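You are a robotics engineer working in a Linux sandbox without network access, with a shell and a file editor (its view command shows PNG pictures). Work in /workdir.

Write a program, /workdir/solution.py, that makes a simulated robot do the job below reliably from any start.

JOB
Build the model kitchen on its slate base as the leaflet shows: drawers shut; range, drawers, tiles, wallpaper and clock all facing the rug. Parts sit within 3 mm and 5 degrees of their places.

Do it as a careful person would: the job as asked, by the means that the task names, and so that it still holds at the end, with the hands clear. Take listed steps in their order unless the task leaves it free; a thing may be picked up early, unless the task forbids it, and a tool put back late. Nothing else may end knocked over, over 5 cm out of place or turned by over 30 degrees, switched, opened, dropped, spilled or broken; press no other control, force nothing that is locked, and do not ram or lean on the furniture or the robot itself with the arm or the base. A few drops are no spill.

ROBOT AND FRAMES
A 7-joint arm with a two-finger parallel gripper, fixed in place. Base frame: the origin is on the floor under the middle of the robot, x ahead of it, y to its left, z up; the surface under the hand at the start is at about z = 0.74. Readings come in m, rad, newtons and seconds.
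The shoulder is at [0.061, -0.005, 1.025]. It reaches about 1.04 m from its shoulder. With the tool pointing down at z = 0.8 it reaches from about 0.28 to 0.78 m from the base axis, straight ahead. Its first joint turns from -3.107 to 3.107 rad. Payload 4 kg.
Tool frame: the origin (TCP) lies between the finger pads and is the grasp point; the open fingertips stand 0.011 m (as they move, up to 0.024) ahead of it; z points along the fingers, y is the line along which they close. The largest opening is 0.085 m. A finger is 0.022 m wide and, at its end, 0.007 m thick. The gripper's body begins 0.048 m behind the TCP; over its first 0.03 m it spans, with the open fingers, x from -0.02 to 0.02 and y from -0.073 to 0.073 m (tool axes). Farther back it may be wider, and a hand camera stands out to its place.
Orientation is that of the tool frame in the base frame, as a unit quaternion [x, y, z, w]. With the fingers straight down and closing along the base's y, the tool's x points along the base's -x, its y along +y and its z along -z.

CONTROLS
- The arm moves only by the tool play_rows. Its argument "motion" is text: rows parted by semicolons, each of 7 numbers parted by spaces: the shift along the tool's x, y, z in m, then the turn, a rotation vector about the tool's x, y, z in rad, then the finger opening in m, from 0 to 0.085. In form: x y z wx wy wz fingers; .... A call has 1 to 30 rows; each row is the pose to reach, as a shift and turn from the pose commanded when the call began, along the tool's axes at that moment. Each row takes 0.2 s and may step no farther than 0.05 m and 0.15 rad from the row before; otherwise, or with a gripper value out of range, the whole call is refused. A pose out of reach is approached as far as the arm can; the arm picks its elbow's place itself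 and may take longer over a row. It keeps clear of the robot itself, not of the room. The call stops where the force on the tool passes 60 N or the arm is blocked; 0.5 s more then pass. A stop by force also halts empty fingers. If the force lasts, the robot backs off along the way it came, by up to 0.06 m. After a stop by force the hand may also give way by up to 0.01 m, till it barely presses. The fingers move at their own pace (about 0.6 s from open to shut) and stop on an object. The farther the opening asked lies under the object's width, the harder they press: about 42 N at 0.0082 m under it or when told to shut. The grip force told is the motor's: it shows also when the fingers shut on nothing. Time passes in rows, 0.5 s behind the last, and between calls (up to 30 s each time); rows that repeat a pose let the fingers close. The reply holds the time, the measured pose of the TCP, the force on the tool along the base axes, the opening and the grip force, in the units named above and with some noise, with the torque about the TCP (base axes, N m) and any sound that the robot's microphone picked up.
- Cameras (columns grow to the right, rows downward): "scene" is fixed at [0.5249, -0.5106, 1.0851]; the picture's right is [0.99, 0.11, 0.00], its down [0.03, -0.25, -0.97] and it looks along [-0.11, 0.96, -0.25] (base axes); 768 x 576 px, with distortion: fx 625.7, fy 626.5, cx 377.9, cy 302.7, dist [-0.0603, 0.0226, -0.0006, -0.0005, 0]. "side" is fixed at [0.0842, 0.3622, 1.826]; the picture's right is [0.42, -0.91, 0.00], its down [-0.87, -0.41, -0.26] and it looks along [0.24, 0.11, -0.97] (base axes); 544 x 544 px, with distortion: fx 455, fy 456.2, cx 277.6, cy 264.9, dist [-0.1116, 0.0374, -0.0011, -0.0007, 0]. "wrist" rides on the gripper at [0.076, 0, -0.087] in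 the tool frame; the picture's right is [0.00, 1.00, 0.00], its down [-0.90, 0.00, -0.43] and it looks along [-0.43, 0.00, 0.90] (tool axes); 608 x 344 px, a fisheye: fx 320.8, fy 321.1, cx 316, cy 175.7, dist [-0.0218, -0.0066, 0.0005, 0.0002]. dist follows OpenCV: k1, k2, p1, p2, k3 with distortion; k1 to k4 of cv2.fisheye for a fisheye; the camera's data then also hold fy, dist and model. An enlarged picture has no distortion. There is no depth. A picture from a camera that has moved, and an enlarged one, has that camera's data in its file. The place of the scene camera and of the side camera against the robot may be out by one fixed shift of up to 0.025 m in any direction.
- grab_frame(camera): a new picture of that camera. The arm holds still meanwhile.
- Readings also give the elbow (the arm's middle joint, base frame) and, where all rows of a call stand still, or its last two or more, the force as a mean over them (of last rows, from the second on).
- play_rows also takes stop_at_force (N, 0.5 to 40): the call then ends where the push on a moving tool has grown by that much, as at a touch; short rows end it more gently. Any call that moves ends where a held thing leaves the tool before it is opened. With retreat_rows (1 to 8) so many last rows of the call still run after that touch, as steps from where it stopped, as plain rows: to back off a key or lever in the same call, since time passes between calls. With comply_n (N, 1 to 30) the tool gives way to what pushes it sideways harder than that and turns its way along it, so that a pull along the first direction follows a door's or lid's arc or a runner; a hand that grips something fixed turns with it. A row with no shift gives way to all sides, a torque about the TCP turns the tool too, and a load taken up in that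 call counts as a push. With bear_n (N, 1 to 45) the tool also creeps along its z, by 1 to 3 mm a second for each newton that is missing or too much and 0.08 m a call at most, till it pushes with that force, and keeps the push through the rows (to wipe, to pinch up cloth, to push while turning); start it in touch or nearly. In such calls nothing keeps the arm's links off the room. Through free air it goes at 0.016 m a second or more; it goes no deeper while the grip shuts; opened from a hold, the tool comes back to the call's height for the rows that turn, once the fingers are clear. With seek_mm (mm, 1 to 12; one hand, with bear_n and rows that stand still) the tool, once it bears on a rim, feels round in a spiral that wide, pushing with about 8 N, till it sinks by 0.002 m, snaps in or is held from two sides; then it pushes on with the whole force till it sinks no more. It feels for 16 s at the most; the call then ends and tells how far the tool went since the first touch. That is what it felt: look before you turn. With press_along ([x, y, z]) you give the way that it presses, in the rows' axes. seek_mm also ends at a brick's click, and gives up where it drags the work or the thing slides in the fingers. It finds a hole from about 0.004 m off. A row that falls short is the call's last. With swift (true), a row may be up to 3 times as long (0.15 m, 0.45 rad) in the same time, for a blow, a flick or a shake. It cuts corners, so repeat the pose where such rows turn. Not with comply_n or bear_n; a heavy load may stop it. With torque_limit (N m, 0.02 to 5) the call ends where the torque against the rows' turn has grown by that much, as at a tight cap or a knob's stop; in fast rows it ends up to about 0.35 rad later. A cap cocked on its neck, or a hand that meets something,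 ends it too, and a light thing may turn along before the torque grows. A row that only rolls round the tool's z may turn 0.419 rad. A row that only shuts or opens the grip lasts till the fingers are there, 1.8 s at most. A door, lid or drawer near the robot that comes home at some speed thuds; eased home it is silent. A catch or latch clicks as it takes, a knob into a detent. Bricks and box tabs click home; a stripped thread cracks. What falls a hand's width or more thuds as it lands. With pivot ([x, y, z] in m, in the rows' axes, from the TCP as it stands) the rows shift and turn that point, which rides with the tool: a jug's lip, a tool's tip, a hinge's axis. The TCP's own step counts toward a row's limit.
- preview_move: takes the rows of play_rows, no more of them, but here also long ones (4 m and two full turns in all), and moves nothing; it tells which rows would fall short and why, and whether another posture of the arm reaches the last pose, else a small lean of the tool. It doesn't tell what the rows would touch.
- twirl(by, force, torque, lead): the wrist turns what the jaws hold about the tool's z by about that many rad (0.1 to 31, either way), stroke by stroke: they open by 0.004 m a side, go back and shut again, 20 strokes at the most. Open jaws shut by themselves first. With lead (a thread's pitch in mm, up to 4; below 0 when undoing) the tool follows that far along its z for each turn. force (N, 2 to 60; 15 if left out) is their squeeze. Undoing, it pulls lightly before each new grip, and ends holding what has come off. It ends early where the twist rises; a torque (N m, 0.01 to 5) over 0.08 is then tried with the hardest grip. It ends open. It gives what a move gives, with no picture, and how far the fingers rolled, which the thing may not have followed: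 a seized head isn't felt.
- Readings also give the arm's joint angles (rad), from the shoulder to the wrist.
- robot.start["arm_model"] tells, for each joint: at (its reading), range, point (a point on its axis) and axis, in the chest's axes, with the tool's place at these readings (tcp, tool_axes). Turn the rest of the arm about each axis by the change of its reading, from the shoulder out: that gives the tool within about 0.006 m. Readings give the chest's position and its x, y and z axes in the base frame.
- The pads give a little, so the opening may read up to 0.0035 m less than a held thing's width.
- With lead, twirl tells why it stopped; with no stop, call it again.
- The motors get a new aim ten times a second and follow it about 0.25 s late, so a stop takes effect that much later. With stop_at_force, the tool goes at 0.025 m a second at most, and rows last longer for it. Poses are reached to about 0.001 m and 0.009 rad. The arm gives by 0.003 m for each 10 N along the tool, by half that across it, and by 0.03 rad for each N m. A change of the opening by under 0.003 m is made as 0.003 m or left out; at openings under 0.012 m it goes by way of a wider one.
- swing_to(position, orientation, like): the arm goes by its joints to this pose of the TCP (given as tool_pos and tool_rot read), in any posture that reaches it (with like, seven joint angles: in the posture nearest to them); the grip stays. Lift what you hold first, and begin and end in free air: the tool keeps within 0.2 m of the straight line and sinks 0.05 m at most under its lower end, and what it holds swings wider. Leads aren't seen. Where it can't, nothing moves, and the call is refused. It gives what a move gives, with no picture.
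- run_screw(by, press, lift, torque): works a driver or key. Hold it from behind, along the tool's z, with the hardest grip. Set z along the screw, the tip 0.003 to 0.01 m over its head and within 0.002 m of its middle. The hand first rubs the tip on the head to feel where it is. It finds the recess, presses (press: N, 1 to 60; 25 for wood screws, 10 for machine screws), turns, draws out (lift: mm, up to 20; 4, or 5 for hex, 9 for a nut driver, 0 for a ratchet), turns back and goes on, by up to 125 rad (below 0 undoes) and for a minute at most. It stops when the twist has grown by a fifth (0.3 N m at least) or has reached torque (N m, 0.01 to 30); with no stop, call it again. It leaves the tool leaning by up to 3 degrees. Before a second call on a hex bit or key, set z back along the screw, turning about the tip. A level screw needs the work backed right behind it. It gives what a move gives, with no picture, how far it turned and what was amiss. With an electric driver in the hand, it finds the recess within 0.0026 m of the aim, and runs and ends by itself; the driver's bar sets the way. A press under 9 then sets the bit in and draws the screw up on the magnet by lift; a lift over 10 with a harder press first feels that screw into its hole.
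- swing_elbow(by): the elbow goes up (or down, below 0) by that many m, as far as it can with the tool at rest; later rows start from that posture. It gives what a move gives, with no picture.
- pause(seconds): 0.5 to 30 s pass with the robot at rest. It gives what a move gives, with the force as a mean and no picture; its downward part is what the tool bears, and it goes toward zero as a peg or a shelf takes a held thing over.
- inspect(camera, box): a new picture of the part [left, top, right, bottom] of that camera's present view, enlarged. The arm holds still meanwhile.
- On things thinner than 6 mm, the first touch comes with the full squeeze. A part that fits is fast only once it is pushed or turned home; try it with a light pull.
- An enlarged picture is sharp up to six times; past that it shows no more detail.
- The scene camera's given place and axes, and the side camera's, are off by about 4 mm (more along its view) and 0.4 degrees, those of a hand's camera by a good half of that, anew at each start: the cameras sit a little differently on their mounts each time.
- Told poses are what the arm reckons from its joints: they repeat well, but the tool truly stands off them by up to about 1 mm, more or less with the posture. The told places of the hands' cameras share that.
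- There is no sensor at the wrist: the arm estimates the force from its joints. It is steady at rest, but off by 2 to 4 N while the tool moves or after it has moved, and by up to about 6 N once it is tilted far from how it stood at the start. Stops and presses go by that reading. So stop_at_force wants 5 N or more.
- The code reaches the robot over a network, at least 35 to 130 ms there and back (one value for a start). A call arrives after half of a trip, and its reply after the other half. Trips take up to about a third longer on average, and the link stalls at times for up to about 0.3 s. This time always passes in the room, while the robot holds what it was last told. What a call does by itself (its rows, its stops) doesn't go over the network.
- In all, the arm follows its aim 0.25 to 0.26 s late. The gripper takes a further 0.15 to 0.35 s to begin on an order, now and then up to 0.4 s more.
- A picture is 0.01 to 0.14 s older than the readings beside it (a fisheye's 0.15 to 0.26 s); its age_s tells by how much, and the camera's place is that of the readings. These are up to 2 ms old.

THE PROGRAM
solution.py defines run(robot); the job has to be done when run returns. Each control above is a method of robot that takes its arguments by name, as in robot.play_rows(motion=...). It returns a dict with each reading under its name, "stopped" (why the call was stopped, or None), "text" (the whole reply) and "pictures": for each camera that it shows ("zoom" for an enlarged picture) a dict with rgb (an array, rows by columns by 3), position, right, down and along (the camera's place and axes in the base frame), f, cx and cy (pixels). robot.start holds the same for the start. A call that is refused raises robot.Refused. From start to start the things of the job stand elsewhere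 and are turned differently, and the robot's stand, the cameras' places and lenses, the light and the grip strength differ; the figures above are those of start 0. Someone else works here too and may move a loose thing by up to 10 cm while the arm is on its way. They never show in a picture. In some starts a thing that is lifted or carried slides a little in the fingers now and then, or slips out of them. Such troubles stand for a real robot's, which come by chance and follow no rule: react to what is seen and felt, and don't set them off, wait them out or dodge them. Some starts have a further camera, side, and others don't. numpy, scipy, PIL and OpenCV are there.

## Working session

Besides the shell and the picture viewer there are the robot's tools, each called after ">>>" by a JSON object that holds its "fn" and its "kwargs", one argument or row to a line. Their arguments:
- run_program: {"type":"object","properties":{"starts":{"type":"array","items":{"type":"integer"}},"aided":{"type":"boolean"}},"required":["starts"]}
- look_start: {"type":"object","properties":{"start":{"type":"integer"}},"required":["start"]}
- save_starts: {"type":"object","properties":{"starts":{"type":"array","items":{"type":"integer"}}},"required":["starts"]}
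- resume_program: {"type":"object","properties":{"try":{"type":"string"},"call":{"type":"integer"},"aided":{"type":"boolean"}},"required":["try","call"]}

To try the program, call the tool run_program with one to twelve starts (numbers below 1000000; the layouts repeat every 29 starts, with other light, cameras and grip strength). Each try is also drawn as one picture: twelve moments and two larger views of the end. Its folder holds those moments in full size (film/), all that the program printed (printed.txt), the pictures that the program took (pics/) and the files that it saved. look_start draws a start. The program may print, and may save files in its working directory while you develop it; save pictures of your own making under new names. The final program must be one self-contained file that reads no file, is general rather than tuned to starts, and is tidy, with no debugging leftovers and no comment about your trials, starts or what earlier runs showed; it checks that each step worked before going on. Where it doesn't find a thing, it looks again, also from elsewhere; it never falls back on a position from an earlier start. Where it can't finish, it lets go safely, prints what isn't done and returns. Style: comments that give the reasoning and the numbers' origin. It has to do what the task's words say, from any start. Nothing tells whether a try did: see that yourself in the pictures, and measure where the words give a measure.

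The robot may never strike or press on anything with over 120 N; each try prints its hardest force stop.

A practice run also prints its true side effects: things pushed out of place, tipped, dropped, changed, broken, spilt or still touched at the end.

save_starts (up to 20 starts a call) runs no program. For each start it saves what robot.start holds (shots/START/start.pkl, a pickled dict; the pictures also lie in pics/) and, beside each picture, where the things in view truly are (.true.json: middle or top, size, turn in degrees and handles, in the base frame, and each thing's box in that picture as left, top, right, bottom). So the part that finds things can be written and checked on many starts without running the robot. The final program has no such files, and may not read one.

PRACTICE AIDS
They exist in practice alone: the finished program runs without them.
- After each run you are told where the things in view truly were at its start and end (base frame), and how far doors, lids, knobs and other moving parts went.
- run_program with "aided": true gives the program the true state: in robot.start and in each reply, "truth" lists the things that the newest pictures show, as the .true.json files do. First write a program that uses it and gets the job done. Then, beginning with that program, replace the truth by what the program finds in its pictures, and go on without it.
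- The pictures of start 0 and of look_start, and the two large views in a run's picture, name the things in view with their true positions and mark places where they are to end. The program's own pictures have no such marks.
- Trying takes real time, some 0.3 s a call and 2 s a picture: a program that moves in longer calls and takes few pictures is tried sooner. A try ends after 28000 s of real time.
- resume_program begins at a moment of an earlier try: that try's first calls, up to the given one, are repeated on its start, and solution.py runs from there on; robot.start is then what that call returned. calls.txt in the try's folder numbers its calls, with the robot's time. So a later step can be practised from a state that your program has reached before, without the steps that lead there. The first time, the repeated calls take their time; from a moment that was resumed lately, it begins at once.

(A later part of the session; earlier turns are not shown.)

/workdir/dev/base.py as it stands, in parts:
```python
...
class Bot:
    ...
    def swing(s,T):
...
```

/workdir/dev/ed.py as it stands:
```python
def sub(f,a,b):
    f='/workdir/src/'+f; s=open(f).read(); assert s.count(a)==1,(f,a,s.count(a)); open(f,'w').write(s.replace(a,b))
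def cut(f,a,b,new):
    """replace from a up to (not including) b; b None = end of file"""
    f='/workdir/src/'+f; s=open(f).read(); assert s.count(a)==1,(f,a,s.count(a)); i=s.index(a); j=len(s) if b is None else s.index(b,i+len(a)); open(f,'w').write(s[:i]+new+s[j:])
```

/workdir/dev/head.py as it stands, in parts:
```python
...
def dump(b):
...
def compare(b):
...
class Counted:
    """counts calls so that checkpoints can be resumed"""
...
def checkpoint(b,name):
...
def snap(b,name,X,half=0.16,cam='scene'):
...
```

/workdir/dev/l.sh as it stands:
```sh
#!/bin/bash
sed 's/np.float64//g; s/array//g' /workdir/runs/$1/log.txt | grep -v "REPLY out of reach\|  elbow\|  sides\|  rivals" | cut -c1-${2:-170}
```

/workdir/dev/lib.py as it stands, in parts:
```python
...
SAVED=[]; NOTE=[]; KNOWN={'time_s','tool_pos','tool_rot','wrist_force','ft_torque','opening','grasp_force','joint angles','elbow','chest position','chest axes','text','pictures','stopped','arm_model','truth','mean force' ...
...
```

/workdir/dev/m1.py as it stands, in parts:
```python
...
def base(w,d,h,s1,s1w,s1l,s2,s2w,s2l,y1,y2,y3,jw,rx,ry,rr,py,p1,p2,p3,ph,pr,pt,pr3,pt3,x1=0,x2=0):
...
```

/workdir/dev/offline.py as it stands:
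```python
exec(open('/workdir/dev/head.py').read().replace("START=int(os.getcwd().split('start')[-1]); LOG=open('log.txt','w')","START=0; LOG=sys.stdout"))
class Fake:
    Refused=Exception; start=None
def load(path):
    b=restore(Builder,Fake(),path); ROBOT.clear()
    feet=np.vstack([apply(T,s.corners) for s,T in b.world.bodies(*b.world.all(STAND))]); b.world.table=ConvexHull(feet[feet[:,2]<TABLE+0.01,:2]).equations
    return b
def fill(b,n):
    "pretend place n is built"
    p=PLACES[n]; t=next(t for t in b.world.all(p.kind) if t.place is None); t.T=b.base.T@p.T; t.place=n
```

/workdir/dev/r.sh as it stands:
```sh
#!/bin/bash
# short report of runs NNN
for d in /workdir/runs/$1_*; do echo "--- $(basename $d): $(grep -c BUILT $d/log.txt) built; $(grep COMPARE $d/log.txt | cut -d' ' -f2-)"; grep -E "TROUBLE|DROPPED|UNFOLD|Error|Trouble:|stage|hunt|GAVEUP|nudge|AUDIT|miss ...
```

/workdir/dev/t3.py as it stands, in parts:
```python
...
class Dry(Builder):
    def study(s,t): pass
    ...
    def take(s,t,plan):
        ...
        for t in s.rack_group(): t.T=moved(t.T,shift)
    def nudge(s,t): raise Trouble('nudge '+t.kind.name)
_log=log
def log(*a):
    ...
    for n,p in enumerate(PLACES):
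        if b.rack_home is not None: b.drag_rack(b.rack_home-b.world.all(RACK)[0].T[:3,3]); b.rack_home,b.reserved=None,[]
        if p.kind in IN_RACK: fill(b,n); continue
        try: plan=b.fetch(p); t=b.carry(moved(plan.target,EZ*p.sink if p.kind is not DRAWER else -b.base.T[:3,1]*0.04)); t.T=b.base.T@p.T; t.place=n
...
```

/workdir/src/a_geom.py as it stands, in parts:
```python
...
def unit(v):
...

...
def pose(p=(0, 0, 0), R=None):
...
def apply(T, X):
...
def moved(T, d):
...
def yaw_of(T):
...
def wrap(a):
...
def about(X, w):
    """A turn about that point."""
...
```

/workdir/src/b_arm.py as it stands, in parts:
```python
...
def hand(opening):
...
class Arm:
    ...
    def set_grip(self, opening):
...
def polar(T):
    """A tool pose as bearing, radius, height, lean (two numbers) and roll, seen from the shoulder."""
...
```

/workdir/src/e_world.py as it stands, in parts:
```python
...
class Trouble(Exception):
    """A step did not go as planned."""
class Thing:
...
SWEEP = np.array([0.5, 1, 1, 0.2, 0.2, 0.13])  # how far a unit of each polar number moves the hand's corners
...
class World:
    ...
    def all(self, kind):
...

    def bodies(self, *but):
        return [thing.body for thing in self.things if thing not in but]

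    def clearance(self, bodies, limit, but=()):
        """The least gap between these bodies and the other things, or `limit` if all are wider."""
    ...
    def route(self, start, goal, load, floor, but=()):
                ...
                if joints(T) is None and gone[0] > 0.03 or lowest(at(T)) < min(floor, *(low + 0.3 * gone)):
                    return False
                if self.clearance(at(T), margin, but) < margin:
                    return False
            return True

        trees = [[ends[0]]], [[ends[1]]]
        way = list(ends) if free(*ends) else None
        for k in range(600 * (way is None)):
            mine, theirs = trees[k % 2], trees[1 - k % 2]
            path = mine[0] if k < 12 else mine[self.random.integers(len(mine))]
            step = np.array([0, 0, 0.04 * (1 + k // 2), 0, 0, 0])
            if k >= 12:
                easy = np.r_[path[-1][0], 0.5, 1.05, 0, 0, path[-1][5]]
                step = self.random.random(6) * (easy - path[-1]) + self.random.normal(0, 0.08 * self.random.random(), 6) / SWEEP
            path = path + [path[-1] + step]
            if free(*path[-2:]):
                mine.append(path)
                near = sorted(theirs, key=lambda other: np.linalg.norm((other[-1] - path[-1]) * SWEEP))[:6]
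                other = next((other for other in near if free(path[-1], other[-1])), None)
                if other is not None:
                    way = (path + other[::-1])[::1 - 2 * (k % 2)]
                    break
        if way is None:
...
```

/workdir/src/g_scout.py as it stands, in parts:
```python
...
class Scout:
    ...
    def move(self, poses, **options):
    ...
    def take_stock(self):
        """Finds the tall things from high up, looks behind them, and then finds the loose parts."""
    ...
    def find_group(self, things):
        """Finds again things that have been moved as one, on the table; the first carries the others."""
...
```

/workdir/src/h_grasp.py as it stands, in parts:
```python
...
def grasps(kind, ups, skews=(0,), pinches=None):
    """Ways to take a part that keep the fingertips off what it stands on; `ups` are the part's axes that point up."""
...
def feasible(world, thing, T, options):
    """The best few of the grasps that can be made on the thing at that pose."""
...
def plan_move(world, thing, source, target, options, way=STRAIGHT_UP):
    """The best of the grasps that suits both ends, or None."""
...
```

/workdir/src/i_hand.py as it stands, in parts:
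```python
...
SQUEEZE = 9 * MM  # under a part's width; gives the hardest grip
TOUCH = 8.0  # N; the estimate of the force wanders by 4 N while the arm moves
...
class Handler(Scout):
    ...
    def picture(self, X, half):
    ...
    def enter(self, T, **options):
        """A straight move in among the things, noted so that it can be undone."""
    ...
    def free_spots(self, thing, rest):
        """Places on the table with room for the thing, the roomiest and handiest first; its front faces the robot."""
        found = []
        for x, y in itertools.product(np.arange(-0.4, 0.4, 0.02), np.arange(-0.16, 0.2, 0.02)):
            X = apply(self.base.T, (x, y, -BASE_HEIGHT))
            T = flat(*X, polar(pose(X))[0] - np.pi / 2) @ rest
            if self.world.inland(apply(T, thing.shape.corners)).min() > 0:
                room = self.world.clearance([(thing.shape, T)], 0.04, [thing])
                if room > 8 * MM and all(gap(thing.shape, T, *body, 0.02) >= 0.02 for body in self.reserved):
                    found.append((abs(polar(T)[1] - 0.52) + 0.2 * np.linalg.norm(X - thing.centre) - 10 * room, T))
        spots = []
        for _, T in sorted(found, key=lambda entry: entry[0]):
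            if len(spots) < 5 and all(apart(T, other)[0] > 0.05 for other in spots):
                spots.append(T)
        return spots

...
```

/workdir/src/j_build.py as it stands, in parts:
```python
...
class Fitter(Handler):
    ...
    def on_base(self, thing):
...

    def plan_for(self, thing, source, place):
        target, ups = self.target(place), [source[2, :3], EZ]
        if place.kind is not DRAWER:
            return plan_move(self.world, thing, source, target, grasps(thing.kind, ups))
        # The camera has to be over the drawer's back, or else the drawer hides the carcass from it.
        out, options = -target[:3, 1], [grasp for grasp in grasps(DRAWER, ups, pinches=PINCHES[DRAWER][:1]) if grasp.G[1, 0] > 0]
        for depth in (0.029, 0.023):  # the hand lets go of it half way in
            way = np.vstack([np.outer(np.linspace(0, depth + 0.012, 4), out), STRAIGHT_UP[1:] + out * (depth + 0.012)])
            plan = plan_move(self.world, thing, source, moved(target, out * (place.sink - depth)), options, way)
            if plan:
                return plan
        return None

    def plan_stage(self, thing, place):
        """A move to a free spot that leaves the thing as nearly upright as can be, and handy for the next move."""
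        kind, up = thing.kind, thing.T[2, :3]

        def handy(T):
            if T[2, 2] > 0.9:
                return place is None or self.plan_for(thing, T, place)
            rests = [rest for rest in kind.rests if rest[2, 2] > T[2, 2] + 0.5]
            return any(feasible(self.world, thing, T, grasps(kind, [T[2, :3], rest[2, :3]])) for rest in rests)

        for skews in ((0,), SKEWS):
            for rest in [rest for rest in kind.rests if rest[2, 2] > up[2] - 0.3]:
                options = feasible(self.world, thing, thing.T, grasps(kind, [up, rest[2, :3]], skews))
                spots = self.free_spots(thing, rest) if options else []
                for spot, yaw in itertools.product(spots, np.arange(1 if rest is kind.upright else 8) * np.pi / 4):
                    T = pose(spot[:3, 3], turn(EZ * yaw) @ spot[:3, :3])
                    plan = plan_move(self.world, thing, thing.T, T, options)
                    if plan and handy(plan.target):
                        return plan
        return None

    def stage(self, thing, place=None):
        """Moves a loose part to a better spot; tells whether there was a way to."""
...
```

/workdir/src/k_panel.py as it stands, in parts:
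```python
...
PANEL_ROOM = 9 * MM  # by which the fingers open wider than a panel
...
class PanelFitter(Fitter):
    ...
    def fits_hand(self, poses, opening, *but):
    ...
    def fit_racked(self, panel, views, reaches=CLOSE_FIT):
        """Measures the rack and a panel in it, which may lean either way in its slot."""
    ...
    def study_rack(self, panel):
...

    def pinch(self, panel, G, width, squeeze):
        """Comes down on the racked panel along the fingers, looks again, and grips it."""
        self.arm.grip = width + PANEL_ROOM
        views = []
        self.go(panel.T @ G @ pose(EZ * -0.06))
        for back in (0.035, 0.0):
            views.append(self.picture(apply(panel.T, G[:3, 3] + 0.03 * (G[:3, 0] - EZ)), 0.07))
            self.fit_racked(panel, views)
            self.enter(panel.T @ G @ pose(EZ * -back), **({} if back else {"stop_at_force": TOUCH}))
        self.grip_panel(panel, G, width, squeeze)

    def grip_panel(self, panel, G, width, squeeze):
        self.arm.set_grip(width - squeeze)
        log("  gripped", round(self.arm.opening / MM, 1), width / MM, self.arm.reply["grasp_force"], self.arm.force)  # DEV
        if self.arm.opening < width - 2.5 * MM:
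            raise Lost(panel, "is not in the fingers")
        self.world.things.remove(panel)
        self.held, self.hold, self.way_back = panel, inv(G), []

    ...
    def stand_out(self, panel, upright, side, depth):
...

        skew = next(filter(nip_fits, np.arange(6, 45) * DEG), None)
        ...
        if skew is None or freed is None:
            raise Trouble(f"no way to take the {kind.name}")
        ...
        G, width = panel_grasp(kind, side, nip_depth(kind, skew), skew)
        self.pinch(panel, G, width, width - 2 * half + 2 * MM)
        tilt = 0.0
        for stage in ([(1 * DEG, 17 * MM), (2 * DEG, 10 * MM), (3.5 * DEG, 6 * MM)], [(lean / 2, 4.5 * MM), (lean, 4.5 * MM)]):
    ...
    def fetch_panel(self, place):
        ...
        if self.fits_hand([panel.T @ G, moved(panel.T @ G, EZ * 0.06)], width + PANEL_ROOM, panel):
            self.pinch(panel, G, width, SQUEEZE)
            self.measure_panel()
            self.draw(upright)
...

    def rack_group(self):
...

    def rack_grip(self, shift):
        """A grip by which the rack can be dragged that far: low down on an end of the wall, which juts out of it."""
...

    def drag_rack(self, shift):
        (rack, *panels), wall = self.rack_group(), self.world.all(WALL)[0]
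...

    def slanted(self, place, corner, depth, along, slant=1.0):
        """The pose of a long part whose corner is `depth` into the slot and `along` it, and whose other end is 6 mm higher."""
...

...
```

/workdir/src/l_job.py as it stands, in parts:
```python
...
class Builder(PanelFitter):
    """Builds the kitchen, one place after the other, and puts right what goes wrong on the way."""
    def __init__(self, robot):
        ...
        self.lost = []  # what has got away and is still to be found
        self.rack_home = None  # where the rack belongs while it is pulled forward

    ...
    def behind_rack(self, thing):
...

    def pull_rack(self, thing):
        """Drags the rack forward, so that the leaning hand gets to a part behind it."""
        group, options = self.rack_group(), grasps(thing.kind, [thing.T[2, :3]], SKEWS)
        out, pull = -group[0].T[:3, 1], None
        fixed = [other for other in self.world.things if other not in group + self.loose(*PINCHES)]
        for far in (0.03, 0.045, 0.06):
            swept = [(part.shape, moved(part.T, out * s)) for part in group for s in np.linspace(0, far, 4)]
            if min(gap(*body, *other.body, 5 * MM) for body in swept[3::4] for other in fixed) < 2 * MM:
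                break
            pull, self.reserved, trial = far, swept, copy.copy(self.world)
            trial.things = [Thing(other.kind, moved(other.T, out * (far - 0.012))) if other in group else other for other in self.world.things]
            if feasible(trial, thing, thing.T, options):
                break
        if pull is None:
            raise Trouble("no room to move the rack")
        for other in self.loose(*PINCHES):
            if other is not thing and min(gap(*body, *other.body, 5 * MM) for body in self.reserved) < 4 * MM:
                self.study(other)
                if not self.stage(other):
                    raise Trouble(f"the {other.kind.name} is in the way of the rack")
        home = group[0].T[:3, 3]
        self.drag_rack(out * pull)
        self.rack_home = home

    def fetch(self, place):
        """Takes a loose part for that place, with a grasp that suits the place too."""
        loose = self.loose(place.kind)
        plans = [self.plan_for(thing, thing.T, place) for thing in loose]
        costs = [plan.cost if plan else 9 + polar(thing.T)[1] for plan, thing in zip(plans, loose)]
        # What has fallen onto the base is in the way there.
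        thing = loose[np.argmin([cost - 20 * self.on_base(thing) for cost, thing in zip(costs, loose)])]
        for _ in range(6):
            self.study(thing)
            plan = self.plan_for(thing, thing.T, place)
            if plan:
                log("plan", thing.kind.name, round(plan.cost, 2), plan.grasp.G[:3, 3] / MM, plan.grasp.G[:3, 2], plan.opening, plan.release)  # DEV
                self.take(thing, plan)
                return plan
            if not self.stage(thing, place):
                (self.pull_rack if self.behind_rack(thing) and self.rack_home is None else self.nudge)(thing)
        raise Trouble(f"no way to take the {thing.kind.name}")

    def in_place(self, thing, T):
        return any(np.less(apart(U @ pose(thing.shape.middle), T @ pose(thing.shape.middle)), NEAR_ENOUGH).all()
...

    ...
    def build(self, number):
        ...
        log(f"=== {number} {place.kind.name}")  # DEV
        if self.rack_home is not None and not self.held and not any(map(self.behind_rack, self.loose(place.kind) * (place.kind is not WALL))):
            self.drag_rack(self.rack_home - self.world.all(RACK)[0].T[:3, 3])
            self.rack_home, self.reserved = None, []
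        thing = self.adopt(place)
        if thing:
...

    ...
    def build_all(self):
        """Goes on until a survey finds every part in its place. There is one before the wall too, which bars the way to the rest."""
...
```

```bash
cd /workdir; cat > /tmp/e1.py <<'EOF'
exec(open('/workdir/dev/ed.py').read())
sub('e_world.py','''    def bodies(self, *but):''','''    def supposing(self, things, D=None):
        """A copy of the world in which these things have been moved by D, or are gone."""
        world = copy.copy(self)
        world.things = [thing for thing in self.things if thing not in things]
        world.things += [Thing(thing.kind, D @ thing.T) for thing in things if D is not None]
        return world

    def bodies(self, *but):''')
sub('i_hand.py','''                    found.append((abs(polar(T)[1] - 0.52) + 0.2 * np.linalg.norm(X - thing.centre) - 10 * room, T))''',
'''                    room += 0.4 * gap(thing.shape, T, *self.base.body, 0.08)  # the hand works round the base
                    found.append((abs(polar(T)[1] - 0.52) + 0.2 * np.linalg.norm(X - thing.centre) - 10 * room, T))''')
sub('j_build.py','''    def plan_for(self, thing, source, place):
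        target, ups = self.target(place), [source[2, :3], EZ]
        if place.kind is not DRAWER:
            return plan_move(self.world,''','''    def plan_for(self, thing, source, place, world=None):
        target, ups, world = self.target(place), [source[2, :3], EZ], world or self.world
        if place.kind is not DRAWER:
            return plan_move(world,''')
sub('j_build.py','plan = plan_move(self.world, thing, source, moved(target','plan = plan_move(world, thing, source, moved(target')
sub('j_build.py','for spot, yaw in itertools.product(spots, np.arange(1 if rest is kind.upright else 8) * np.pi / 4):','for yaw, spot in itertools.product(np.array([0, 1, -1, 2, -2, 3, -3, 4]) * np.pi / 4, spots):')
cut('k_panel.py','    def rack_grip(self, shift):','    def slanted(self','''    def swing(self, side, angle):
        """How the rack moves when that end of it is pulled forward: friction holds a point 40 mm beyond its middle."""
        return about(apply(self.world.all(RACK)[0].T, (-side * 0.04, 0.021, 0)), EZ * -side * angle)

    def rack_hook(self, side, angle):
        """A way to swing the rack: with the fingers round an end of the wall, low down, where that juts out of it."""
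        group, wall, length = self.rack_group(), self.world.all(WALL)[0], WALL.shape.hi[0] / MM
        ends = [(EY, box(side * (length - 14), side * length, -3.5, 3.5, z - 7, z + 7)) for z in (40, 55, 70)]
        for grasp in grasps(WALL, [EZ], SKEWS[4:-4], ends):
            T, opening = wall.T @ grasp.G, grasp.openings[0]
            way = [self.swing(side, s * angle) @ T for s in (0.33, 0.67, 1)]
            if self.fits_hand([T @ pose(EZ * -0.06), T], opening, wall) and gap(hand(opening), T, *wall.body, 3 * MM) >= 3 * MM:
                if self.fits_hand(way + [way[-1] @ pose(EZ * -0.06)], opening, *group):
                    return grasp
        return None

    def swing_rack(self, side, angle):
        wall = self.world.all(WALL)[0]
        self.arm.tag = "drag"  # DEV
        self.study_rack(wall)
        grasp = self.rack_hook(side, angle)
        if grasp is None:
            raise Trouble("no way to move the rack")
        log("swing rack", side, angle / DEG, grasp.G[:3, 3] / MM, grasp.G[:3, 2], grasp.skew / DEG)  # DEV
        self.reach_round(wall, grasp.G, grasp.openings[0])
        self.arm.set_grip(grasp.openings[1] - 3 * MM)
        D, self.way_back = self.swing(side, angle), []
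        self.move([self.swing(side, s * angle) @ self.arm.aim for s in (0.33, 0.67, 1)], stride=0.005, pressing=True, stop_at_force=2 * TOUCH)
        log("  swung", self.arm.force)  # DEV
        snap(self, f"drag{len(SAVED)}", wall.T[:3, 3] + EZ * 0.08)  # DEV
        for thing in self.rack_group():
            thing.T = D @ thing.T
        self.arm.set_grip(grasp.openings[0])
        self.move([self.arm.aim @ pose(EZ * -0.06)])
        self.arm.grip = WIDE_OPEN
        self.find_group(self.rack_group())
        self.study_rack(wall)

''')
cut('k_panel.py','    def pinch(self, panel','    def grip_panel(','''    def reach_round(self, panel, G, opening):
        """Brings the open fingers round the racked panel, along their own direction, and looks again on the way."""
        self.arm.grip, views = opening, []
        self.go(panel.T @ G @ pose(EZ * -0.06))
        for back in (0.035, 0.0):
            views.append(self.picture(apply(panel.T, G[:3, 3] + 0.03 * (G[:3, 0] - EZ)), 0.07))
            self.fit_racked(panel, views)
            self.enter(panel.T @ G @ pose(EZ * -back), **({} if back else {"stop_at_force": TOUCH}))

''')
sub('k_panel.py','''        self.pinch(panel, G, width, width - 2 * half + 2 * MM)
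''','''        self.reach_round(panel, G, width + PANEL_ROOM)
        self.grip_panel(panel, G, width, width - 2 * half + 2 * MM)
''')
sub('k_panel.py','''            self.pinch(panel, G, width, SQUEEZE)
''','''            self.reach_round(panel, G, width + PANEL_ROOM)
            self.grip_panel(panel, G, width, SQUEEZE)
''')
sub('l_job.py','''        self.rack_home = None  # where the rack belongs while it is pulled forward''','''        self.swung = None  # while the rack is swung forward: by which end, and its heading before''')
cut('l_job.py','    def pull_rack(self','    def in_place(','''    def pull_rack(self, thing):
        """Swings the rack forward, so that the leaning hand gets to a part behind it."""
        group, options, choice = self.rack_group(), grasps(thing.kind, [thing.T[2, :3]], SKEWS), None
        movable = [other for other in self.loose(*PINCHES) if other is not thing]
        side = 1 if apply(inv(group[0].T), thing.centre + 0.1 * unit(SHOULDER - thing.centre))[0] > 0 else -1
        for angle in np.array([12, 18, 24]) * DEG:
            swept = [(part.shape, self.swing(side, s * angle) @ part.T) for part in group for s in (0, 0.33, 0.67, 1)]
            if self.world.clearance(swept[3::4], 2 * MM, group + movable) < 2 * MM:
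                break
            choice, self.reserved = angle, swept
            if feasible(self.world.supposing(group, self.swing(side, 0.7 * angle)), thing, thing.T, options):
                break
        if choice is None:
            raise Trouble("no room to move the rack")
        for other in movable:
            if min(gap(*body, *other.body, 5 * MM) for body in self.reserved) < 4 * MM:
                self.clear_away(other)
        heading = yaw_of(group[0].T)
        self.swing_rack(side, choice)
        self.swung = side, heading

    def return_rack(self):
        side, heading = self.swung
        angle = side * wrap(yaw_of(self.world.all(RACK)[0].T) - heading)
        if abs(angle) > 4 * DEG:
            self.swing_rack(side, angle)
        self.swung, self.reserved = None, []

    def clear_away(self, thing):
        self.study(thing)
        if not self.stage(thing):
            self.nudge(thing)

    def blocker(self, thing, X, possible):
        """Another loose part near X that has to go to make something possible, if there is one."""
        near = sorted((other for other in self.loose(*PINCHES) if other is not thing), key=lambda other: np.linalg.norm(other.centre - X))[:4]
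        count = next((k for k in range(len(near) + 1) if possible(self.world.supposing(near[:k]))), 0)
        return near[count - 1] if count else None

    def make_way(self, thing, place):
        """Does one thing towards getting a part to its place, where no single grasp does that."""
        spots, options = self.free_spots(thing, thing.kind.upright)[:1], grasps(thing.kind, [thing.T[2, :3]])
        other = self.blocker(thing, self.target(place)[:3, 3], lambda world: all(self.plan_for(thing, T, place, world) for T in spots))
        if not other and self.stage(thing, place):
            return
        other = other or self.blocker(thing, thing.centre, lambda world: feasible(world, thing, thing.T, options))
        if other:
            self.clear_away(other)
        elif self.behind_rack(thing) and not self.swung:
            self.pull_rack(thing)
        else:
            self.nudge(thing)

    def fetch(self, place):
        """Takes a loose part for that place, with a grasp that suits the place too."""
        loose = self.loose(place.kind)
        plans = [self.plan_for(thing, thing.T, place) for thing in loose]
        costs = [plan.cost if plan else 9 + polar(thing.T)[1] for plan, thing in zip(plans, loose)]
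        # What has fallen onto the base is in the way there.
        thing = loose[np.argmin([cost - 20 * self.on_base(thing) for cost, thing in zip(costs, loose)])]
        for _ in range(6):
            self.study(thing)
            plan = self.plan_for(thing, thing.T, place)
            if plan:
                log("plan", thing.kind.name, round(plan.cost, 2), plan.grasp.G[:3, 3] / MM, plan.grasp.G[:3, 2], plan.opening, plan.release)  # DEV
                self.take(thing, plan)
                return plan
            self.make_way(thing, place)
        raise Trouble(f"no way to take the {thing.kind.name}")

''')
cut('l_job.py','        if self.rack_home is not None and not self.held','        thing = self.adopt','''        if self.swung and not self.held and (place.kind is WALL or not any(map(self.behind_rack, self.loose(place.kind)))):
            self.return_rack()
''')
s=open('/workdir/dev/t3.py').read()
a=s.index('    def drag_rack'); b=s.index('    def nudge')
s=s[:a]+'''    def swing_rack(s,side,angle):
        g=s.rack_hook(side,angle); print('   swing',side,round(angle/DEG),g and (g.G[:3,3]/MM,g.G[:3,2],round(g.skew/DEG))); D=s.swing(side,angle)
        for t in s.rack_group(): t.T=D@t.T
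'''+s[b:]
a=s.index('        if b.rack_home'); b=s.index('        if p.kind in IN_RACK')
s=s[:a]+'        if b.swung: b.return_rack()\n'+s[b:]
open('/workdir/dev/t3.py','w').write(s)
EOF
python3 /tmp/e1.py; (python3 dev/t3.py 041_start5 041_start9 041_start13 > /tmp/a.txt 2>&1 &  python3 dev/t3.py 041_start27 020_start12 022_start4 > /tmp/b.txt 2>&1; wait); cat /tmp/a.txt /tmp/b.txt | sed 's/array//g; s/  */ /g' | cut -c1-170
```

```text
041_start13
 swing 1 12 (([125. , 0. , 48.93]), ([-0.64, 0. , -0.77]), 0)
 stage carcass 1.73 [-0.32 0.34 -0.88] -20 [0. 0. 1.] [0. 0. 1.]
 rrt carcass 35 1.062 12
 swing 1 -12 (([125. , 0. , 48.93]), ([-0.64, 0. , -0.77]), 0)
 time 66
041_start5
 stage range 2.12 [-0.52 0.41 -0.75] 24 [-0. 0. 1.] [0. 0. 1.]
 time 40
041_start9
 swing 1 18 (([125. , 0. , 48.93]), ([-0.64, 0. , -0.77]), 0)
 stage range 2.28 [ 0. -0.47 -0.88] 28 [0. 0. 1.] [0. 0. 1.]
 NO ROUTE range
 swing 1 -18 (([125. , 0. , 48.93]), ([-0.64, 0. , -0.77]), 0)
 time 66
020_start12
 stage drawer 1.33 [ 0. -0.42 -0.91] 0 [ 0. -0. 1.] [0. 0. 1.]
 swing 1 18 (([124.83, -0.95, 48.73]), ([-0.64, 0.07, -0.76]), 4)
 stage mantel 1.58 [-0.08 -0.34 -0.94] 20 [-0. -0. 1.] [0. 0. 1.]
 rrt mantel 44 1.036 11
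 swing 1 -18 None
 time 56
022_start4
 stage range 1.07 [ 0. 0. -1.] 0 [-0. 0. 1.] [0. 0. 1.]
 swing 1 18 (([124.83, -0.95, 48.73]), ([-0.64, 0.07, -0.76]), 4)
 stage carcass 1.72 [-0.41 -0.21 -0.89] 12 [-0. 0. 1.] [0. 0. 1.]
 swing 1 -18 (([124.83, -0.95, 48.73]), ([-0.64, 0.07, -0.76]), 4)
 stage drawer 0.38 [ 0. 0. -1.] 0 [-0. -0. 1.] [0. 0. 1.]
 time 57
041_start27
 swing 1 12 (([125. , 0. , 48.93]), ([-0.64, 0. , -0.77]), 0)
 stage carcass 0.68 [ 0. -0.5 -0.87] 0 [ 0. -0. 1.] [0. 0. 1.]
 swing 1 -12 (([125. , 0. , 48.93]), ([-0.64, 0. , -0.77]), 0)
 time 45
```

```bash
cd /workdir; cat > /tmp/e1.py <<'EOF'
exec(open('/workdir/dev/ed.py').read())
cut('e_world.py','        for k in range(600 * (way is None)):','            path = path + [path[-1] + step]','''        for k in range(1500 * (way is None)):
            mine, theirs = trees[k % 2], trees[1 - k % 2]
            some = [mine[j] for j in self.random.integers(len(mine), size=5)]
            if k < 12:
                path, step = mine[0], np.array([0, 0, 0.04 * (1 + k // 2), 0, 0, 0])
            elif k % 6 < 4:  # short steps climb out of a narrow place
                path, step = max(some, key=lambda path: min(path[-1][2], 1.05)), [0, 0, 0.02, 0, 0, 0] + self.random.normal(0, 0.012, 6) / SWEEP
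            else:
                path, easy = some[0], np.r_[some[0][-1][0], 0.5, 1.05, 0, 0, some[0][-1][5]]
                step = self.random.random(6) * (easy - path[-1]) + self.random.normal(0, 0.08 * self.random.random(), 6) / SWEEP
''')
cut('l_job.py','    def return_rack(self):','    def clear_away','''    def return_rack(self, kind):
        """Swings the rack back once no part of that kind is behind it. If that cannot be done, it is still within its limits."""
        if not self.swung or self.held or kind is not WALL and any(map(self.behind_rack, self.loose(kind))):
            return
        (side, heading), self.swung, self.reserved = self.swung, None, []
        angle = side * wrap(yaw_of(self.world.all(RACK)[0].T) - heading)
        if abs(angle) > 4 * DEG and self.rack_hook(side, angle):
            self.swing_rack(side, angle)

''')
cut('l_job.py','        if self.swung and not self.held and (place','        thing = self.adopt','''        self.return_rack(place.kind)
''')
sub('l_job.py','''            self.make_way(thing, place)
''','''            self.make_way(thing, place)
            self.return_rack(place.kind)
''')
EOF
python3 /tmp/e1.py; sed -i 's/if b.swung: b.return_rack()/b.return_rack(p.kind)/' dev/t3.py; (python3 dev/t3.py 041_start9 041_start13 > /tmp/a.txt 2>&1 &  python3 dev/t3.py 020_start12 041_start7 > /tmp/b.txt 2>&1; wait); cat /tmp/a.txt /tmp/b.txt | sed 's/array//g; s/  */ /g' | cut -c1-100
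```

```text
041_start13
 swing 1 12 (([125. , 0. , 48.93]), ([-0.64, 0. , -0.77]), 0)
 stage carcass 1.73 [-0.32 0.34 -0.88] -20 [0. 0. 1.] [0. 0. 1.]
 rrt carcass 40 1.169 10
 swing 1 -12 (([125. , 0. , 48.93]), ([-0.64, 0. , -0.77]), 0)
 time 57
041_start9
 swing 1 18 (([125. , 0. , 48.93]), ([-0.64, 0. , -0.77]), 0)
 stage range 2.28 [ 0. -0.47 -0.88] 28 [0. 0. 1.] [0. 0. 1.]
 rrt range 44 1.086 11
 swing 1 -18 (([125. , 0. , 48.93]), ([-0.64, 0. , -0.77]), 0)
 time 58
020_start12
 stage drawer 1.33 [ 0. -0.42 -0.91] 0 [ 0. -0. 1.] [0. 0. 1.]
 swing 1 18 (([124.83, -0.95, 48.73]), ([-0.64, 0.07, -0.76]), 4)
 stage mantel 1.58 [-0.08 -0.34 -0.94] 20 [-0. -0. 1.] [0. 0. 1.]
 rrt mantel 45 1.038 10
 swing 1 -18 (([124.83, -0.95, 48.73]), ([-0.64, 0.07, -0.76]), 4)
 time 44
041_start7
 time 28
```

```bash
cd /workdir
cat > dev/sol_std.py <<'EOF'
exec(open('/workdir/dev/head.py').read())
def run(robot):
    b=Builder(Counted(robot)); ROBOT.append(b)
    try:
        b.take_stock(); compare(b); checkpoint(b,'stock'); del SAVED[:]
        b.build_all(); log('DONE')
    except Exception: log(traceback.format_exc())
    dump(b)
EOF
cp dev/sol_std.py solution.py; sed -i 's/|nudge|AUDIT|/|nudge|AUDIT|DONE|swing|straighten|adopted|group|/' dev/r.sh
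```

```text
(no output)
```

>>> {"fn": "run_program", "kwargs": {
  "starts": [4,9,12,13]
}}

```text
start 4: the program ran to its end; ended at 486 s after 319 calls; force stops 0; side effects: none; picture: runs/042_start4/film.png
truly, at the start (base frame, m): model range middle [0.353, 0.567, 0.778], turned -46.0 degrees; model hotplate lid middle [0.185, 0.539, 0.746], turned -133.0 degrees; model hotplate lid middle [0.231, 0.435, 0.746], turned 75.0 degrees; model scone board middle [0.733, 0.265, 0.749], turned 146.0 degrees; model unit carcass middle [0.267, 0.502, 0.776], turned -12.0 degrees; model worktop middle [0.324, 0.328, 0.744], turned -146.0 degrees; model drawer middle [0.537, 0.152, 0.749], turned -46.0 degrees; model drawer middle [0.378, 0.254, 0.749], turned 89.0 degrees; model drawer middle [0.579, 0.215, 0.749], turned -75.0 degrees; model unit carcass middle [0.474, 0.717, 0.776], turned -117.0 degrees; model worktop middle [0.176, 0.637, 0.744], turned -55.0 degrees; model drawer middle [0.835, 0.215, 0.749], turned 120.0 degrees; model drawer middle [0.762, 0.098, 0.749], turned 141.0 degrees; model drawer middle [0.65, 0.122, 0.749], turned 86.0 degrees; model tile panel middle [0.377, 0.642, 0.81], turned -44.0 degrees; model wallpaper wall middle [0.409, 0.674, 0.843], turned -44.0 degrees
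truly, at the end (base frame, m): model range middle [0.303, 0.64, 0.778], turned -49.0 degrees; model hotplate lid middle [0.185, 0.539, 0.746], turned -133.0 degrees; model hotplate lid middle [0.231, 0.435, 0.746], turned 75.0 degrees; model scone board middle [0.733, 0.265, 0.749], turned 146.0 degrees; model unit carcass middle [0.41, 0.448, 0.798], turned -45.0 degrees; model worktop middle [0.324, 0.328, 0.744], turned -146.0 degrees; model drawer middle [0.537, 0.152, 0.749], turned -46.0 degrees; model drawer middle [0.378, 0.254, 0.749], turned 89.0 degrees; model drawer middle [0.579, 0.215, 0.749], turned -75.0 degrees; model unit carcass middle [0.474, 0.717, 0.776], turned -117.0 degrees; model worktop middle [0.176, 0.637, 0.744], turned -55.0 degrees; model drawer middle [0.835, 0.215, 0.749], turned 120.0 degrees; model drawer middle [0.762, 0.098, 0.749], turned 141.0 degrees; model drawer middle [0.65, 0.122, 0.749], turned 86.0 degrees; model tile panel middle [0.377, 0.642, 0.81], turned -44.0 degrees; model wallpaper wall middle [0.409, 0.674, 0.843], turned -44.0 degrees

start 9: the program ran to its end; ended at 1062 s after 859 calls; force stops 0; side effects: none; picture: runs/042_start9/film.png
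truly, at the start (base frame, m): model range middle [0.362, 0.8, 0.778], turned 171.0 degrees; model hotplate lid middle [0.229, 0.595, 0.746], turned -142.0 degrees; model hotplate lid middle [-0.086, 0.627, 0.746], turned 175.0 degrees; model scone board middle [0.524, 0.291, 0.749], turned 138.0 degrees; model unit carcass middle [0.127, 0.635, 0.776], turned -42.0 degrees; model worktop middle [0.068, 0.728, 0.744], turned -41.0 degrees; model drawer middle [0.505, 0.211, 0.749], turned 142.0 degrees; model drawer middle [0.404, 0.215, 0.749], turned 34.0 degrees; model drawer middle [0.559, 0.406, 0.749], turned 86.0 degrees; model unit carcass middle [0.164, 0.428, 0.776], turned -32.0 degrees; model worktop middle [0.099, 0.502, 0.744], turned -5.0 degrees; model drawer middle [0.222, 0.345, 0.749], turned -119.0 degrees; model drawer middle [0.559, 0.128, 0.749], turned 34.0 degrees; model drawer middle [0.743, 0.328, 0.749], turned 62.0 degrees; model tile panel middle [0.241, 0.717, 0.81], turned -43.0 degrees; model wallpaper wall middle [0.272, 0.749, 0.843], turned -43.0 degrees
truly, at the end (base frame, m): model range middle [0.362, 0.8, 0.778], turned 171.0 degrees; model hotplate lid middle [0.229, 0.595, 0.746], turned -142.0 degrees; model hotplate lid middle [-0.086, 0.627, 0.746], turned 175.0 degrees; model scone board middle [0.524, 0.291, 0.749], turned 138.0 degrees; model unit carcass middle [0.405, 0.381, 0.798], turned -45.0 degrees; model worktop middle [0.068, 0.728, 0.744], turned -41.0 degrees; model drawer middle [0.402, 0.378, 0.799], turned -45.0 degrees; model drawer middle [0.266, 0.514, 0.819], turned -45.0 degrees; model drawer middle [0.403, 0.378, 0.78], turned -45.0 degrees; model unit carcass middle [0.269, 0.518, 0.798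], turned -45.0 degrees; model worktop middle [0.098, 0.501, 0.744], turned -5.0 degrees; model drawer middle [0.266, 0.515, 0.78], turned -45.0 degrees; model drawer middle [0.266, 0.514, 0.799], turned -45.0 degrees; model drawer middle [0.402, 0.378, 0.819], turned -45.0 degrees; model tile panel middle [0.241, 0.717, 0.81], turned -43.0 degrees; model wallpaper wall middle [0.272, 0.749, 0.843], turned -43.0 degrees

start 12: the program ran to its end; ended at 1591 s after 1281 calls; force stops 0; side effects: km mantel is still touched; picture: runs/042_start12/film.png
truly, at the start (base frame, m): model range middle [0.254, 0.575, 0.778], turned -51.0 degrees; model hotplate lid middle [0.072, 0.5, 0.746], turned 162.0 degrees; model hotplate lid middle [0.073, 0.624, 0.746], turned -110.0 degrees; model scone board middle [0.516, 0.096, 0.749], turned -21.0 degrees; model unit carcass middle [0.179, 0.543, 0.776], turned -43.0 degrees; model worktop middle [0.148, 0.466, 0.744], turned 20.0 degrees; model drawer middle [0.378, 0.193, 0.749], turned 30.0 degrees; model drawer middle [0.682, 0.108, 0.749], turned -173.0 degrees; model drawer middle [0.837, 0.251, 0.749], turned 102.0 degrees; model unit carcass middle [0.241, 0.485, 0.776], turned -43.0 degrees; model worktop middle [0.206, 0.356, 0.744], turned -15.0 degrees; model drawer middle [0.598, 0.295, 0.749], turned 76.0 degrees; model drawer middle [0.539, 0.176, 0.749], turned -76.0 degrees; model drawer middle [0.567, 0.015, 0.749], turned -162.0 degrees; model tile panel middle [0.284, 0.663, 0.81], turned -38.0 degrees; model wallpaper wall middle [0.312, 0.698, 0.843], turned -38.0 degrees
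truly, at the end (base frame, m): model range middle [0.406, 0.377, 0.8], turned -45.0 degrees; model hotplate lid middle [0.437, 0.346, 0.84], turned 44.0 degrees; model hotplate lid middle [0.41, 0.373, 0.84], turned -110.0 degrees; model scone board middle [0.377, 0.407, 0.843], turned 84.0 degrees; model unit carcass middle [0.475, 0.311, 0.798], turned -45.0 degrees; model worktop middle [0.338, 0.446, 0.835], turned -45.0 degrees; model drawer middle [0.473, 0.308, 0.799], turned -45.0 degrees; model drawer middle [0.337, 0.444, 0.799], turned -45.0 degrees; model drawer middle [0.473, 0.307, 0.819], turned -45.0 degrees; model unit carcass middle [0.34, 0.447, 0.798], turned -45.0 degrees; model worktop middle [0.474, 0.309, 0.835], turned -45.0 degrees; model drawer middle [0.472, 0.308, 0.78], turned -45.0 degrees; model drawer middle [0.337, 0.444, 0.819], turned -45.0 degrees; model drawer middle [0.336, 0.445, 0.78], turned -45.0 degrees; model tile panel middle [0.427, 0.399, 0.81], turned -45.0 degrees; model wallpaper wall middle [0.401, 0.759, 0.752], turned -52.0 degrees

start 13: the program ran to its end; ended at 1182 s after 919 calls; force stops 0; side effects: none; picture: runs/042_start13/film.png
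truly, at the start (base frame, m): model range middle [0.173, 0.613, 0.778], turned -41.0 degrees; model hotplate lid middle [0.129, 0.744, 0.746], turned -80.0 degrees; model hotplate lid middle [0.155, 0.506, 0.746], turned -175.0 degrees; model scone board middle [0.52, 0.305, 0.749], turned 140.0 degrees; model unit carcass middle [0.039, 0.658, 0.776], turned -35.0 degrees; model worktop middle [0.065, 0.519, 0.744], turned -137.0 degrees; model drawer middle [0.399, 0.186, 0.749], turned 64.0 degrees; model drawer middle [0.321, 0.248, 0.749], turned 46.0 degrees; model drawer middle [0.512, 0.206, 0.749], turned -39.0 degrees; model unit carcass middle [0.387, 0.776, 0.776], turned -44.0 degrees; model worktop middle [0.218, 0.356, 0.744], turned 147.0 degrees; model drawer middle [0.529, 0.085, 0.749], turned 36.0 degrees; model drawer middle [0.645, 0.162, 0.749], turned 50.0 degrees; model drawer middle [0.602, 0.277, 0.749], turned 50.0 degrees; model tile panel middle [0.261, 0.683, 0.81], turned -42.0 degrees; model wallpaper wall middle [0.291, 0.716, 0.843], turned -42.0 degrees
truly, at the end (base frame, m): model range middle [0.173, 0.613, 0.778], turned -41.0 degrees; model hotplate lid middle [0.129, 0.744, 0.746], turned -80.0 degrees; model hotplate lid middle [0.155, 0.506, 0.746], turned -175.0 degrees; model scone board middle [0.52, 0.305, 0.749], turned 140.0 degrees; model unit carcass middle [0.304, 0.483, 0.798], turned -45.0 degrees; model worktop middle [0.113, 0.569, 0.744], turned -158.0 degrees; model drawer middle [0.437, 0.342, 0.819], turned -45.0 degrees; model drawer middle [0.438, 0.343, 0.78], turned -45.0 degrees; model drawer middle [0.437, 0.343, 0.799], turned -45.0 degrees; model unit carcass middle [0.44, 0.346, 0.798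], turned -45.0 degrees; model worktop middle [0.218, 0.356, 0.744], turned 147.0 degrees; model drawer middle [0.3, 0.48, 0.799], turned -45.0 degrees; model drawer middle [0.301, 0.48, 0.819], turned -45.0 degrees; model drawer middle [0.301, 0.48, 0.78], turned -45.0 degrees; model tile panel middle [0.257, 0.679, 0.81], turned -46.0 degrees; model wallpaper wall middle [0.291, 0.712, 0.843], turned -46.0 degrees
```

```bash
cd /workdir; dev/r.sh 042
```

```text
--- 042_start12: 15 built; COMPARE []
[430] UNFOLD [1.555, 0.443, 0.487, 2.295, 0.401, -0.047, -0.778]
[656] UNFOLD [0.204, 0.443, -0.407, 2.32, -0.415, -0.112, 0.672]
[680] TROUBLE the drawer has been moved
[815] UNFOLD [0.26, 0.375, -0.33, 2.295, -0.058, -0.017, 0.3]
[835] stage drawer 1.34 [ 0. -0.42 -0.91] 0 [-0. -0. 1.] [0. 0. 1.]
[1443] swing rack 1 18.0 [125. 0. 63.93] [-0.64 0. -0.77] -0.0
[1486] group rack [((0.61), ([-3.9 , -6.66, 0. ])), ((0.38), ([29.06, 19.45, 0. ])), ((0.18), ([239.39, 99.74, 0. ]))]
[1525] stage mantel 1.54 [-0.33 -0.28 -0.9 ] 16 [ 0. -0. 1.] [0. 0. 1.]
[1574] TROUBLE the arm stopped (short of its aim)
[1577] TROUBLE the arm stopped (short of its aim)
[1579] TROUBLE no room to set the mantel down
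[1581] TROUBLE no room to set the mantel down
[1582] TROUBLE no room to set the mantel down
[1584] TROUBLE no room to set the mantel down
[1585] TROUBLE no room to set the mantel down
[1587] TROUBLE no room to set the mantel down
[1588] TROUBLE no room to set the mantel down
[1590] TROUBLE no room to set the mantel down
[1591] TROUBLE no room to set the mantel down
<run_path>.Trouble: no room to set the mantel down
--- 042_start13: 8 built; COMPARE ['carc 0.4mm 180deg']
[352] swing rack 1 12.0 [125. 0. 48.93] [-0.64 0. -0.77] -0.0
[397] group rack [((0.52), ([-2.21, -3.6 , 0. ])), ((0.39), ([53.81, -4.46, 0. ]))]
[429] stage carcass 1.71 [-0.16 0.41 -0.9 ] -24 [0. 0. 1.] [0. 0. 1.]
[489] swing rack 1 -7.974778965901353 [125. 0. 48.93] [-0.64 0. -0.77] -0.0
[541] group rack [((0.52), ([0.45, 1.73, 0. ])), ((0.27), ([-34.1 , -36.97, -0. ])), ((0.25), ([ 90.24, 219.13, -0. ]))]
[629] TROUBLE the drawer has been moved
[981] UNFOLD [0.525, 0.398, -0.216, 2.344, -0.37, -0.119, 0.461]
[1056] UNFOLD [0.597, 0.337, -0.122, 2.334, 0.005, -0.051, 0.077]
[1161] TROUBLE SLIP
[1162] DROPPED worktop at [-292.98 -56.97 64.8 ]
 self.hunt(kind, views, *area, ruled_out, [thing.T] * (fallen and X[2] > TABLE + 0.03))
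TypeError: can't multiply sequence by non-int of type 'numpy.bool'
--- 042_start4: 1 built; COMPARE []
[346] TROUBLE the range has been moved
[442] stage range 1.79 [-0.08 0.28 -0.96] -16 [-0. 0. 1.] [0. 0. 1.]
[463] TROUBLE the range is not in the fingers
 self.hunt(kind, views, *area, ruled_out, [thing.T] * (fallen and X[2] > TABLE + 0.03))
TypeError: can't multiply sequence by non-int of type 'numpy.bool'
--- 042_start9: 8 built; COMPARE []
[517] TROUBLE the drawer has been moved
[855] UNFOLD [0.853, 0.387, -0.014, 2.354, -0.328, -0.127, 0.258]
[927] UNFOLD [1.007, 0.332, 0.166, 2.34, 0.279, -0.049, -0.363]
[1037] TROUBLE SLIP
[1038] DROPPED worktop at [-205.58 -117.08 -8.8 ]
 self.hunt(kind, views, *area, ruled_out, [thing.T] * (fallen and X[2] > TABLE + 0.03))
TypeError: can't multiply sequence by non-int of type 'numpy.bool'
```

```bash
cd /workdir; python3 - <<'EOF'
exec(open('/workdir/dev/ed.py').read())
s=open('/workdir/src/g_scout.py').read()
if '[thing.T] * (fallen and X[2] > TABLE + 0.03)' in s:
    sub('g_scout.py','[thing.T] * (fallen and X[2] > TABLE + 0.03))','[thing.T] if fallen else [])')
EOF
grep -n "\] \* (\|\] \* [a-z]" src/*.py | cut -c1-170; dev/l.sh 042_start12 | sed -n '/=== 15/,/no room/p' | cut -c1-200 | head -40; ls runs/042_start12/my_*; echo; dev/l.sh 042_start4 | sed -n '/=== 1 /,/not in the fingers/p' | grep -v "  fit#.*[a-z] 0.[89]" | tail -14
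```

```text
src/b_arm.py:127:        return (self.lens["f"] * angle / r)[..., None] * Y[..., :2] + [self.lens["cx"], self.lens["cy"]]
src/b_arm.py:136:            span = np.clip(self.lens["f"] * np.arctan(half / far), size[1] / 10, span)
src/b_arm.py:158:    return pose((SHOULDER[0] + c[1] * np.cos(c[0]), SHOULDER[1] + c[1] * np.sin(c[0]), c[2]), R)
src/c_view.py:74:        off = np.linalg.norm(eye + s[:, None] * (middle - eye) - centres, axis=1) - np.linalg.norm(X - middle, axis=1).max()
src/c_view.py:105:        line = u[:, None] + steps[:, None] * across[:, None]
src/c_view.py:109:        strength[side[:, None] * slope[..., 0] < 0] *= 0.1
src/c_view.py:262:                template, at = np.zeros(best.shape, np.complex64), np.round(p[level == k] * spun)
src/c_view.py:263:                np.add.at(template, (at.imag.astype(int) % len(best), at.real.astype(int) % best.shape[1]), weights[level == k] * spun ** 2)
src/e_world.py:161:        bends = self.random.normal(size=(400, 2, 3)) * [1, 1, 0] * np.linspace(0, 0.12, 400)[:, None, None] + [first, last]
src/e_world.py:177:                margin = min(wanted, *(tight + 0.1 * gone[-1] * np.array([s, 1 - s])))
src/f_find.py:42:        offs.append(np.linalg.norm(seen - depth[..., None] * hue, axis=-1))
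src/f_find.py:95:        ups = np.c_[np.sqrt(1 - z * z)[:, None] * np.c_[np.cos(2.4 * np.arange(80)), np.sin(2.4 * np.arange(80))], z]  # a golden spiral
src/g_scout.py:84:        bearing = polar(pose(scene["position"] + scene["along"] * (TABLE - scene["position"][2]) / scene["along"][2]))[0]
src/i_hand.py:77:        poses = [thing.T] + [thing.T @ pose(shape.middle, turn(thing.T[2, :3] * np.pi)) @ pose(-shape.middle)] * (thing.kind.turns == 1)
src/i_hand.py:262:            T = pose(top - R[:, 2] * fingertip(0), R)
src/j_build.py:54:        return moved(actual, np.clip((ideal - actual)[:3, 3] / 2, -PEG_PLAY, PEG_PLAY) * [1, 1, 0] * (place.kind is not DRAWER))
src/j_build.py:161:        corner = fingertip(PUSHING_GAP) * R[:, 2] + PAD_WIDTH / 2 * R[:, 0] * np.sign(R[2, 0])
src/k_panel.py:21:    return pose(tip - R[:, 2] * fingertip(width), R), width
src/k_panel.py:26:    return (NIP + 2 * kind.shape.hi[1] * np.sin(skew)) / np.cos(skew)
src/l_job.py:104:            out = -(inv(self.target(place)) @ thing.T)[1, 3] * (place.kind is DRAWER)
src/l_job.py:153:        spots = [(x, 0.01, 0.04) for x in (-0.085, 0, 0.085)] + [(x, 0.045, 0.14) for x in (0.06, -0.06)] * bool(self.world.all(TILES)[0].place)
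src/l_job.py:167:            starts = [moved(fit.T, EZ * rise) for rise in (0, min(place.sink, 7 * MM))] + [fit.T @ spin(EZ * np.pi)] * (thing.kind is CLOCK)
src/l_job.py:248:                self.lost += [trouble] * isinstance(trouble, Lost)
[1388] === 15 mantel
[1408]   fit#258 mantel 0.75 1610 [ 0.07 -0.31  0.  ] 0.0 
[1408]   fit#258 mantel 0.71 1600 [ 0.09 -0.32  0.  ] 0.0 
[1443]   fit#260 rack 0.49 2098 [-1.02 -0.72 -0.  ] -0.0 
[1443]   fit#260 wallpaper wall 0.69 1547 [0.46 0.47 0.  ] -0.4 lean 3.81
[1443] swing rack 1 18.0 [125.     0.    63.93] [-0.64  0.   -0.77] -0.0
[1453]   fit#261 rack 0.70 549 [-0.65 -1.03 -0.  ] 0.1 
[1453]   fit#261 wallpaper wall 0.94 183 [0.08 0.02 0.  ] 0.0 lean 3.35
[1456]   fit#262 rack 0.73 990 [-0.08  0.03 -0.  ] 0.0 
[1456]   fit#262 wallpaper wall 0.91 379 [ 0.08 -0.04  0.  ] 0.0 lean 3.40
[1462]   swung [ 0.8  0.5 -0.4]
[1486] group rack [((0.61), ([-3.9 , -6.66,  0.  ])), ((0.38), ([29.06, 19.45,  0.  ])), ((0.18), ([239.39,  99.74,   0.  ]))]
[1504]   fit#268 rack 0.55 1757 [-0.12 -0.42 -0.  ] 0.2 
[1504]   fit#268 wallpaper wall 0.67 1565 [ 0.22  0.47 -0.01] 0.1 lean 3.67
[1525]   fit#270 mantel 0.89 1617 [ 0.22 -0.17  0.  ] -0.0 
[1525]   fit#270 mantel 0.84 1620 [ 0.23 -0.18  0.  ] -0.0 
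[1525] stage mantel 1.54 [-0.33 -0.28 -0.9 ] 16 [ 0. -0.  1.] [0. 0. 1.]
[1541]   fit#271 mantel 0.90 669 [-0.47  0.15  0.  ] 0.0 
[1541]   fit#271 mantel 0.90 669 [-0.47  0.15  0.  ] 0.0 
[1543]   fit#272 mantel 0.85 554 [-0.07  0.05  0.  ] 0.0 
[1543]   fit#272 mantel 0.87 1223 [-0.03  0.02  0.  ] 0.0 
[1546]   fit#273 mantel 0.77 481 [-0.04 -0.07 -0.  ] -0.0 
[1546]   fit#273 mantel 0.84 1704 [-0.01 -0.02 -0.  ] -0.0 
[1549]   gripped 20.0 19.8 29.1 [-0.25 -2.04  0.4 ]
[1550]   low way (49, (0.198))
[1570]   held#275 0.51
[1570] SLID 0.72 [1.53 0.36 2.19] [-0.12 -7.98  0.2 ]
[1572]   held#276 0.52
[1572] SLID 0.72 [ 0.51  0.14 -7.55] [-0.05 -6.74  0.03]
[1573]   short None [0. 0.] [2.9 0.  9.7]
[1574] STOP [0.948, 1.192, -0.211, 1.127, -0.604, 1.25, 2.269] [ 1.04  1.18  0.    1.14 -0.79  1.32  2.37] [1.42 0.57 0.76 0.84 0.01 1.58] ((0.0041539174139956885), (0.00
[1574] TROUBLE the arm stopped (short of its aim)
[1576]   short None [0.01 0.01] [-0.3 -0.7 -0.3]
[1577] STOP [0.993, 1.115, -0.171, 1.196, -0.569, 1.171, 2.224] [ 1.08  1.1   0.    1.19 -0.71  1.24  2.3 ] [1.42 0.57 0.78 0.72 0.01 1.59] ((0.005335171612322502), (0.00
[1577] TROUBLE the arm stopped (short of its aim)
[1579] TROUBLE no room to set the mantel down
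runs/042_start12/my_drag263.png
runs/042_start12/my_tile.png
runs/042_start12/my_tilea.png
runs/042_start12/my_tileb.png
runs/042_start12/my_tilec.png

[346]   fit#17 range 0.27 1204 [ 0.5  -1.66  0.  ] -0.1 
[346]   fit#17 range 0.27 1203 [ 0.52 -1.6   0.  ] 0.1 
[346] TROUBLE the range has been moved
[402] range 0.75 -> range 0.75 [-308.51   76.39]
[402] === 1 carcass
[417]   fit#28 carcass 0.72 1227 [-0.05  0.09 -0.  ] 0.0 
[442]   fit#30 range 0.68 1119 [ 0.11  0.25 -0.  ] -0.2 
[442]   fit#30 range 0.64 1118 [ 0.12  0.27 -0.  ] -0.2 
[442] stage range 1.79 [-0.08  0.28 -0.96] -16 [-0.  0.  1.] [0. 0. 1.]
[457]   fit#32 range 0.73 467 [-1.42 -1.23  0.  ] -0.2 
[457]   fit#32 range 0.76 930 [-0.    0.01  0.  ] -0.0 
[460]   fit#33 range 0.76 1390 [-0.18 -0.15  0.  ] 0.1 
[463]   gripped 55.8 50.7 23.2 [-0.71  0.49  3.68]
[463] TROUBLE the range is not in the fingers
```

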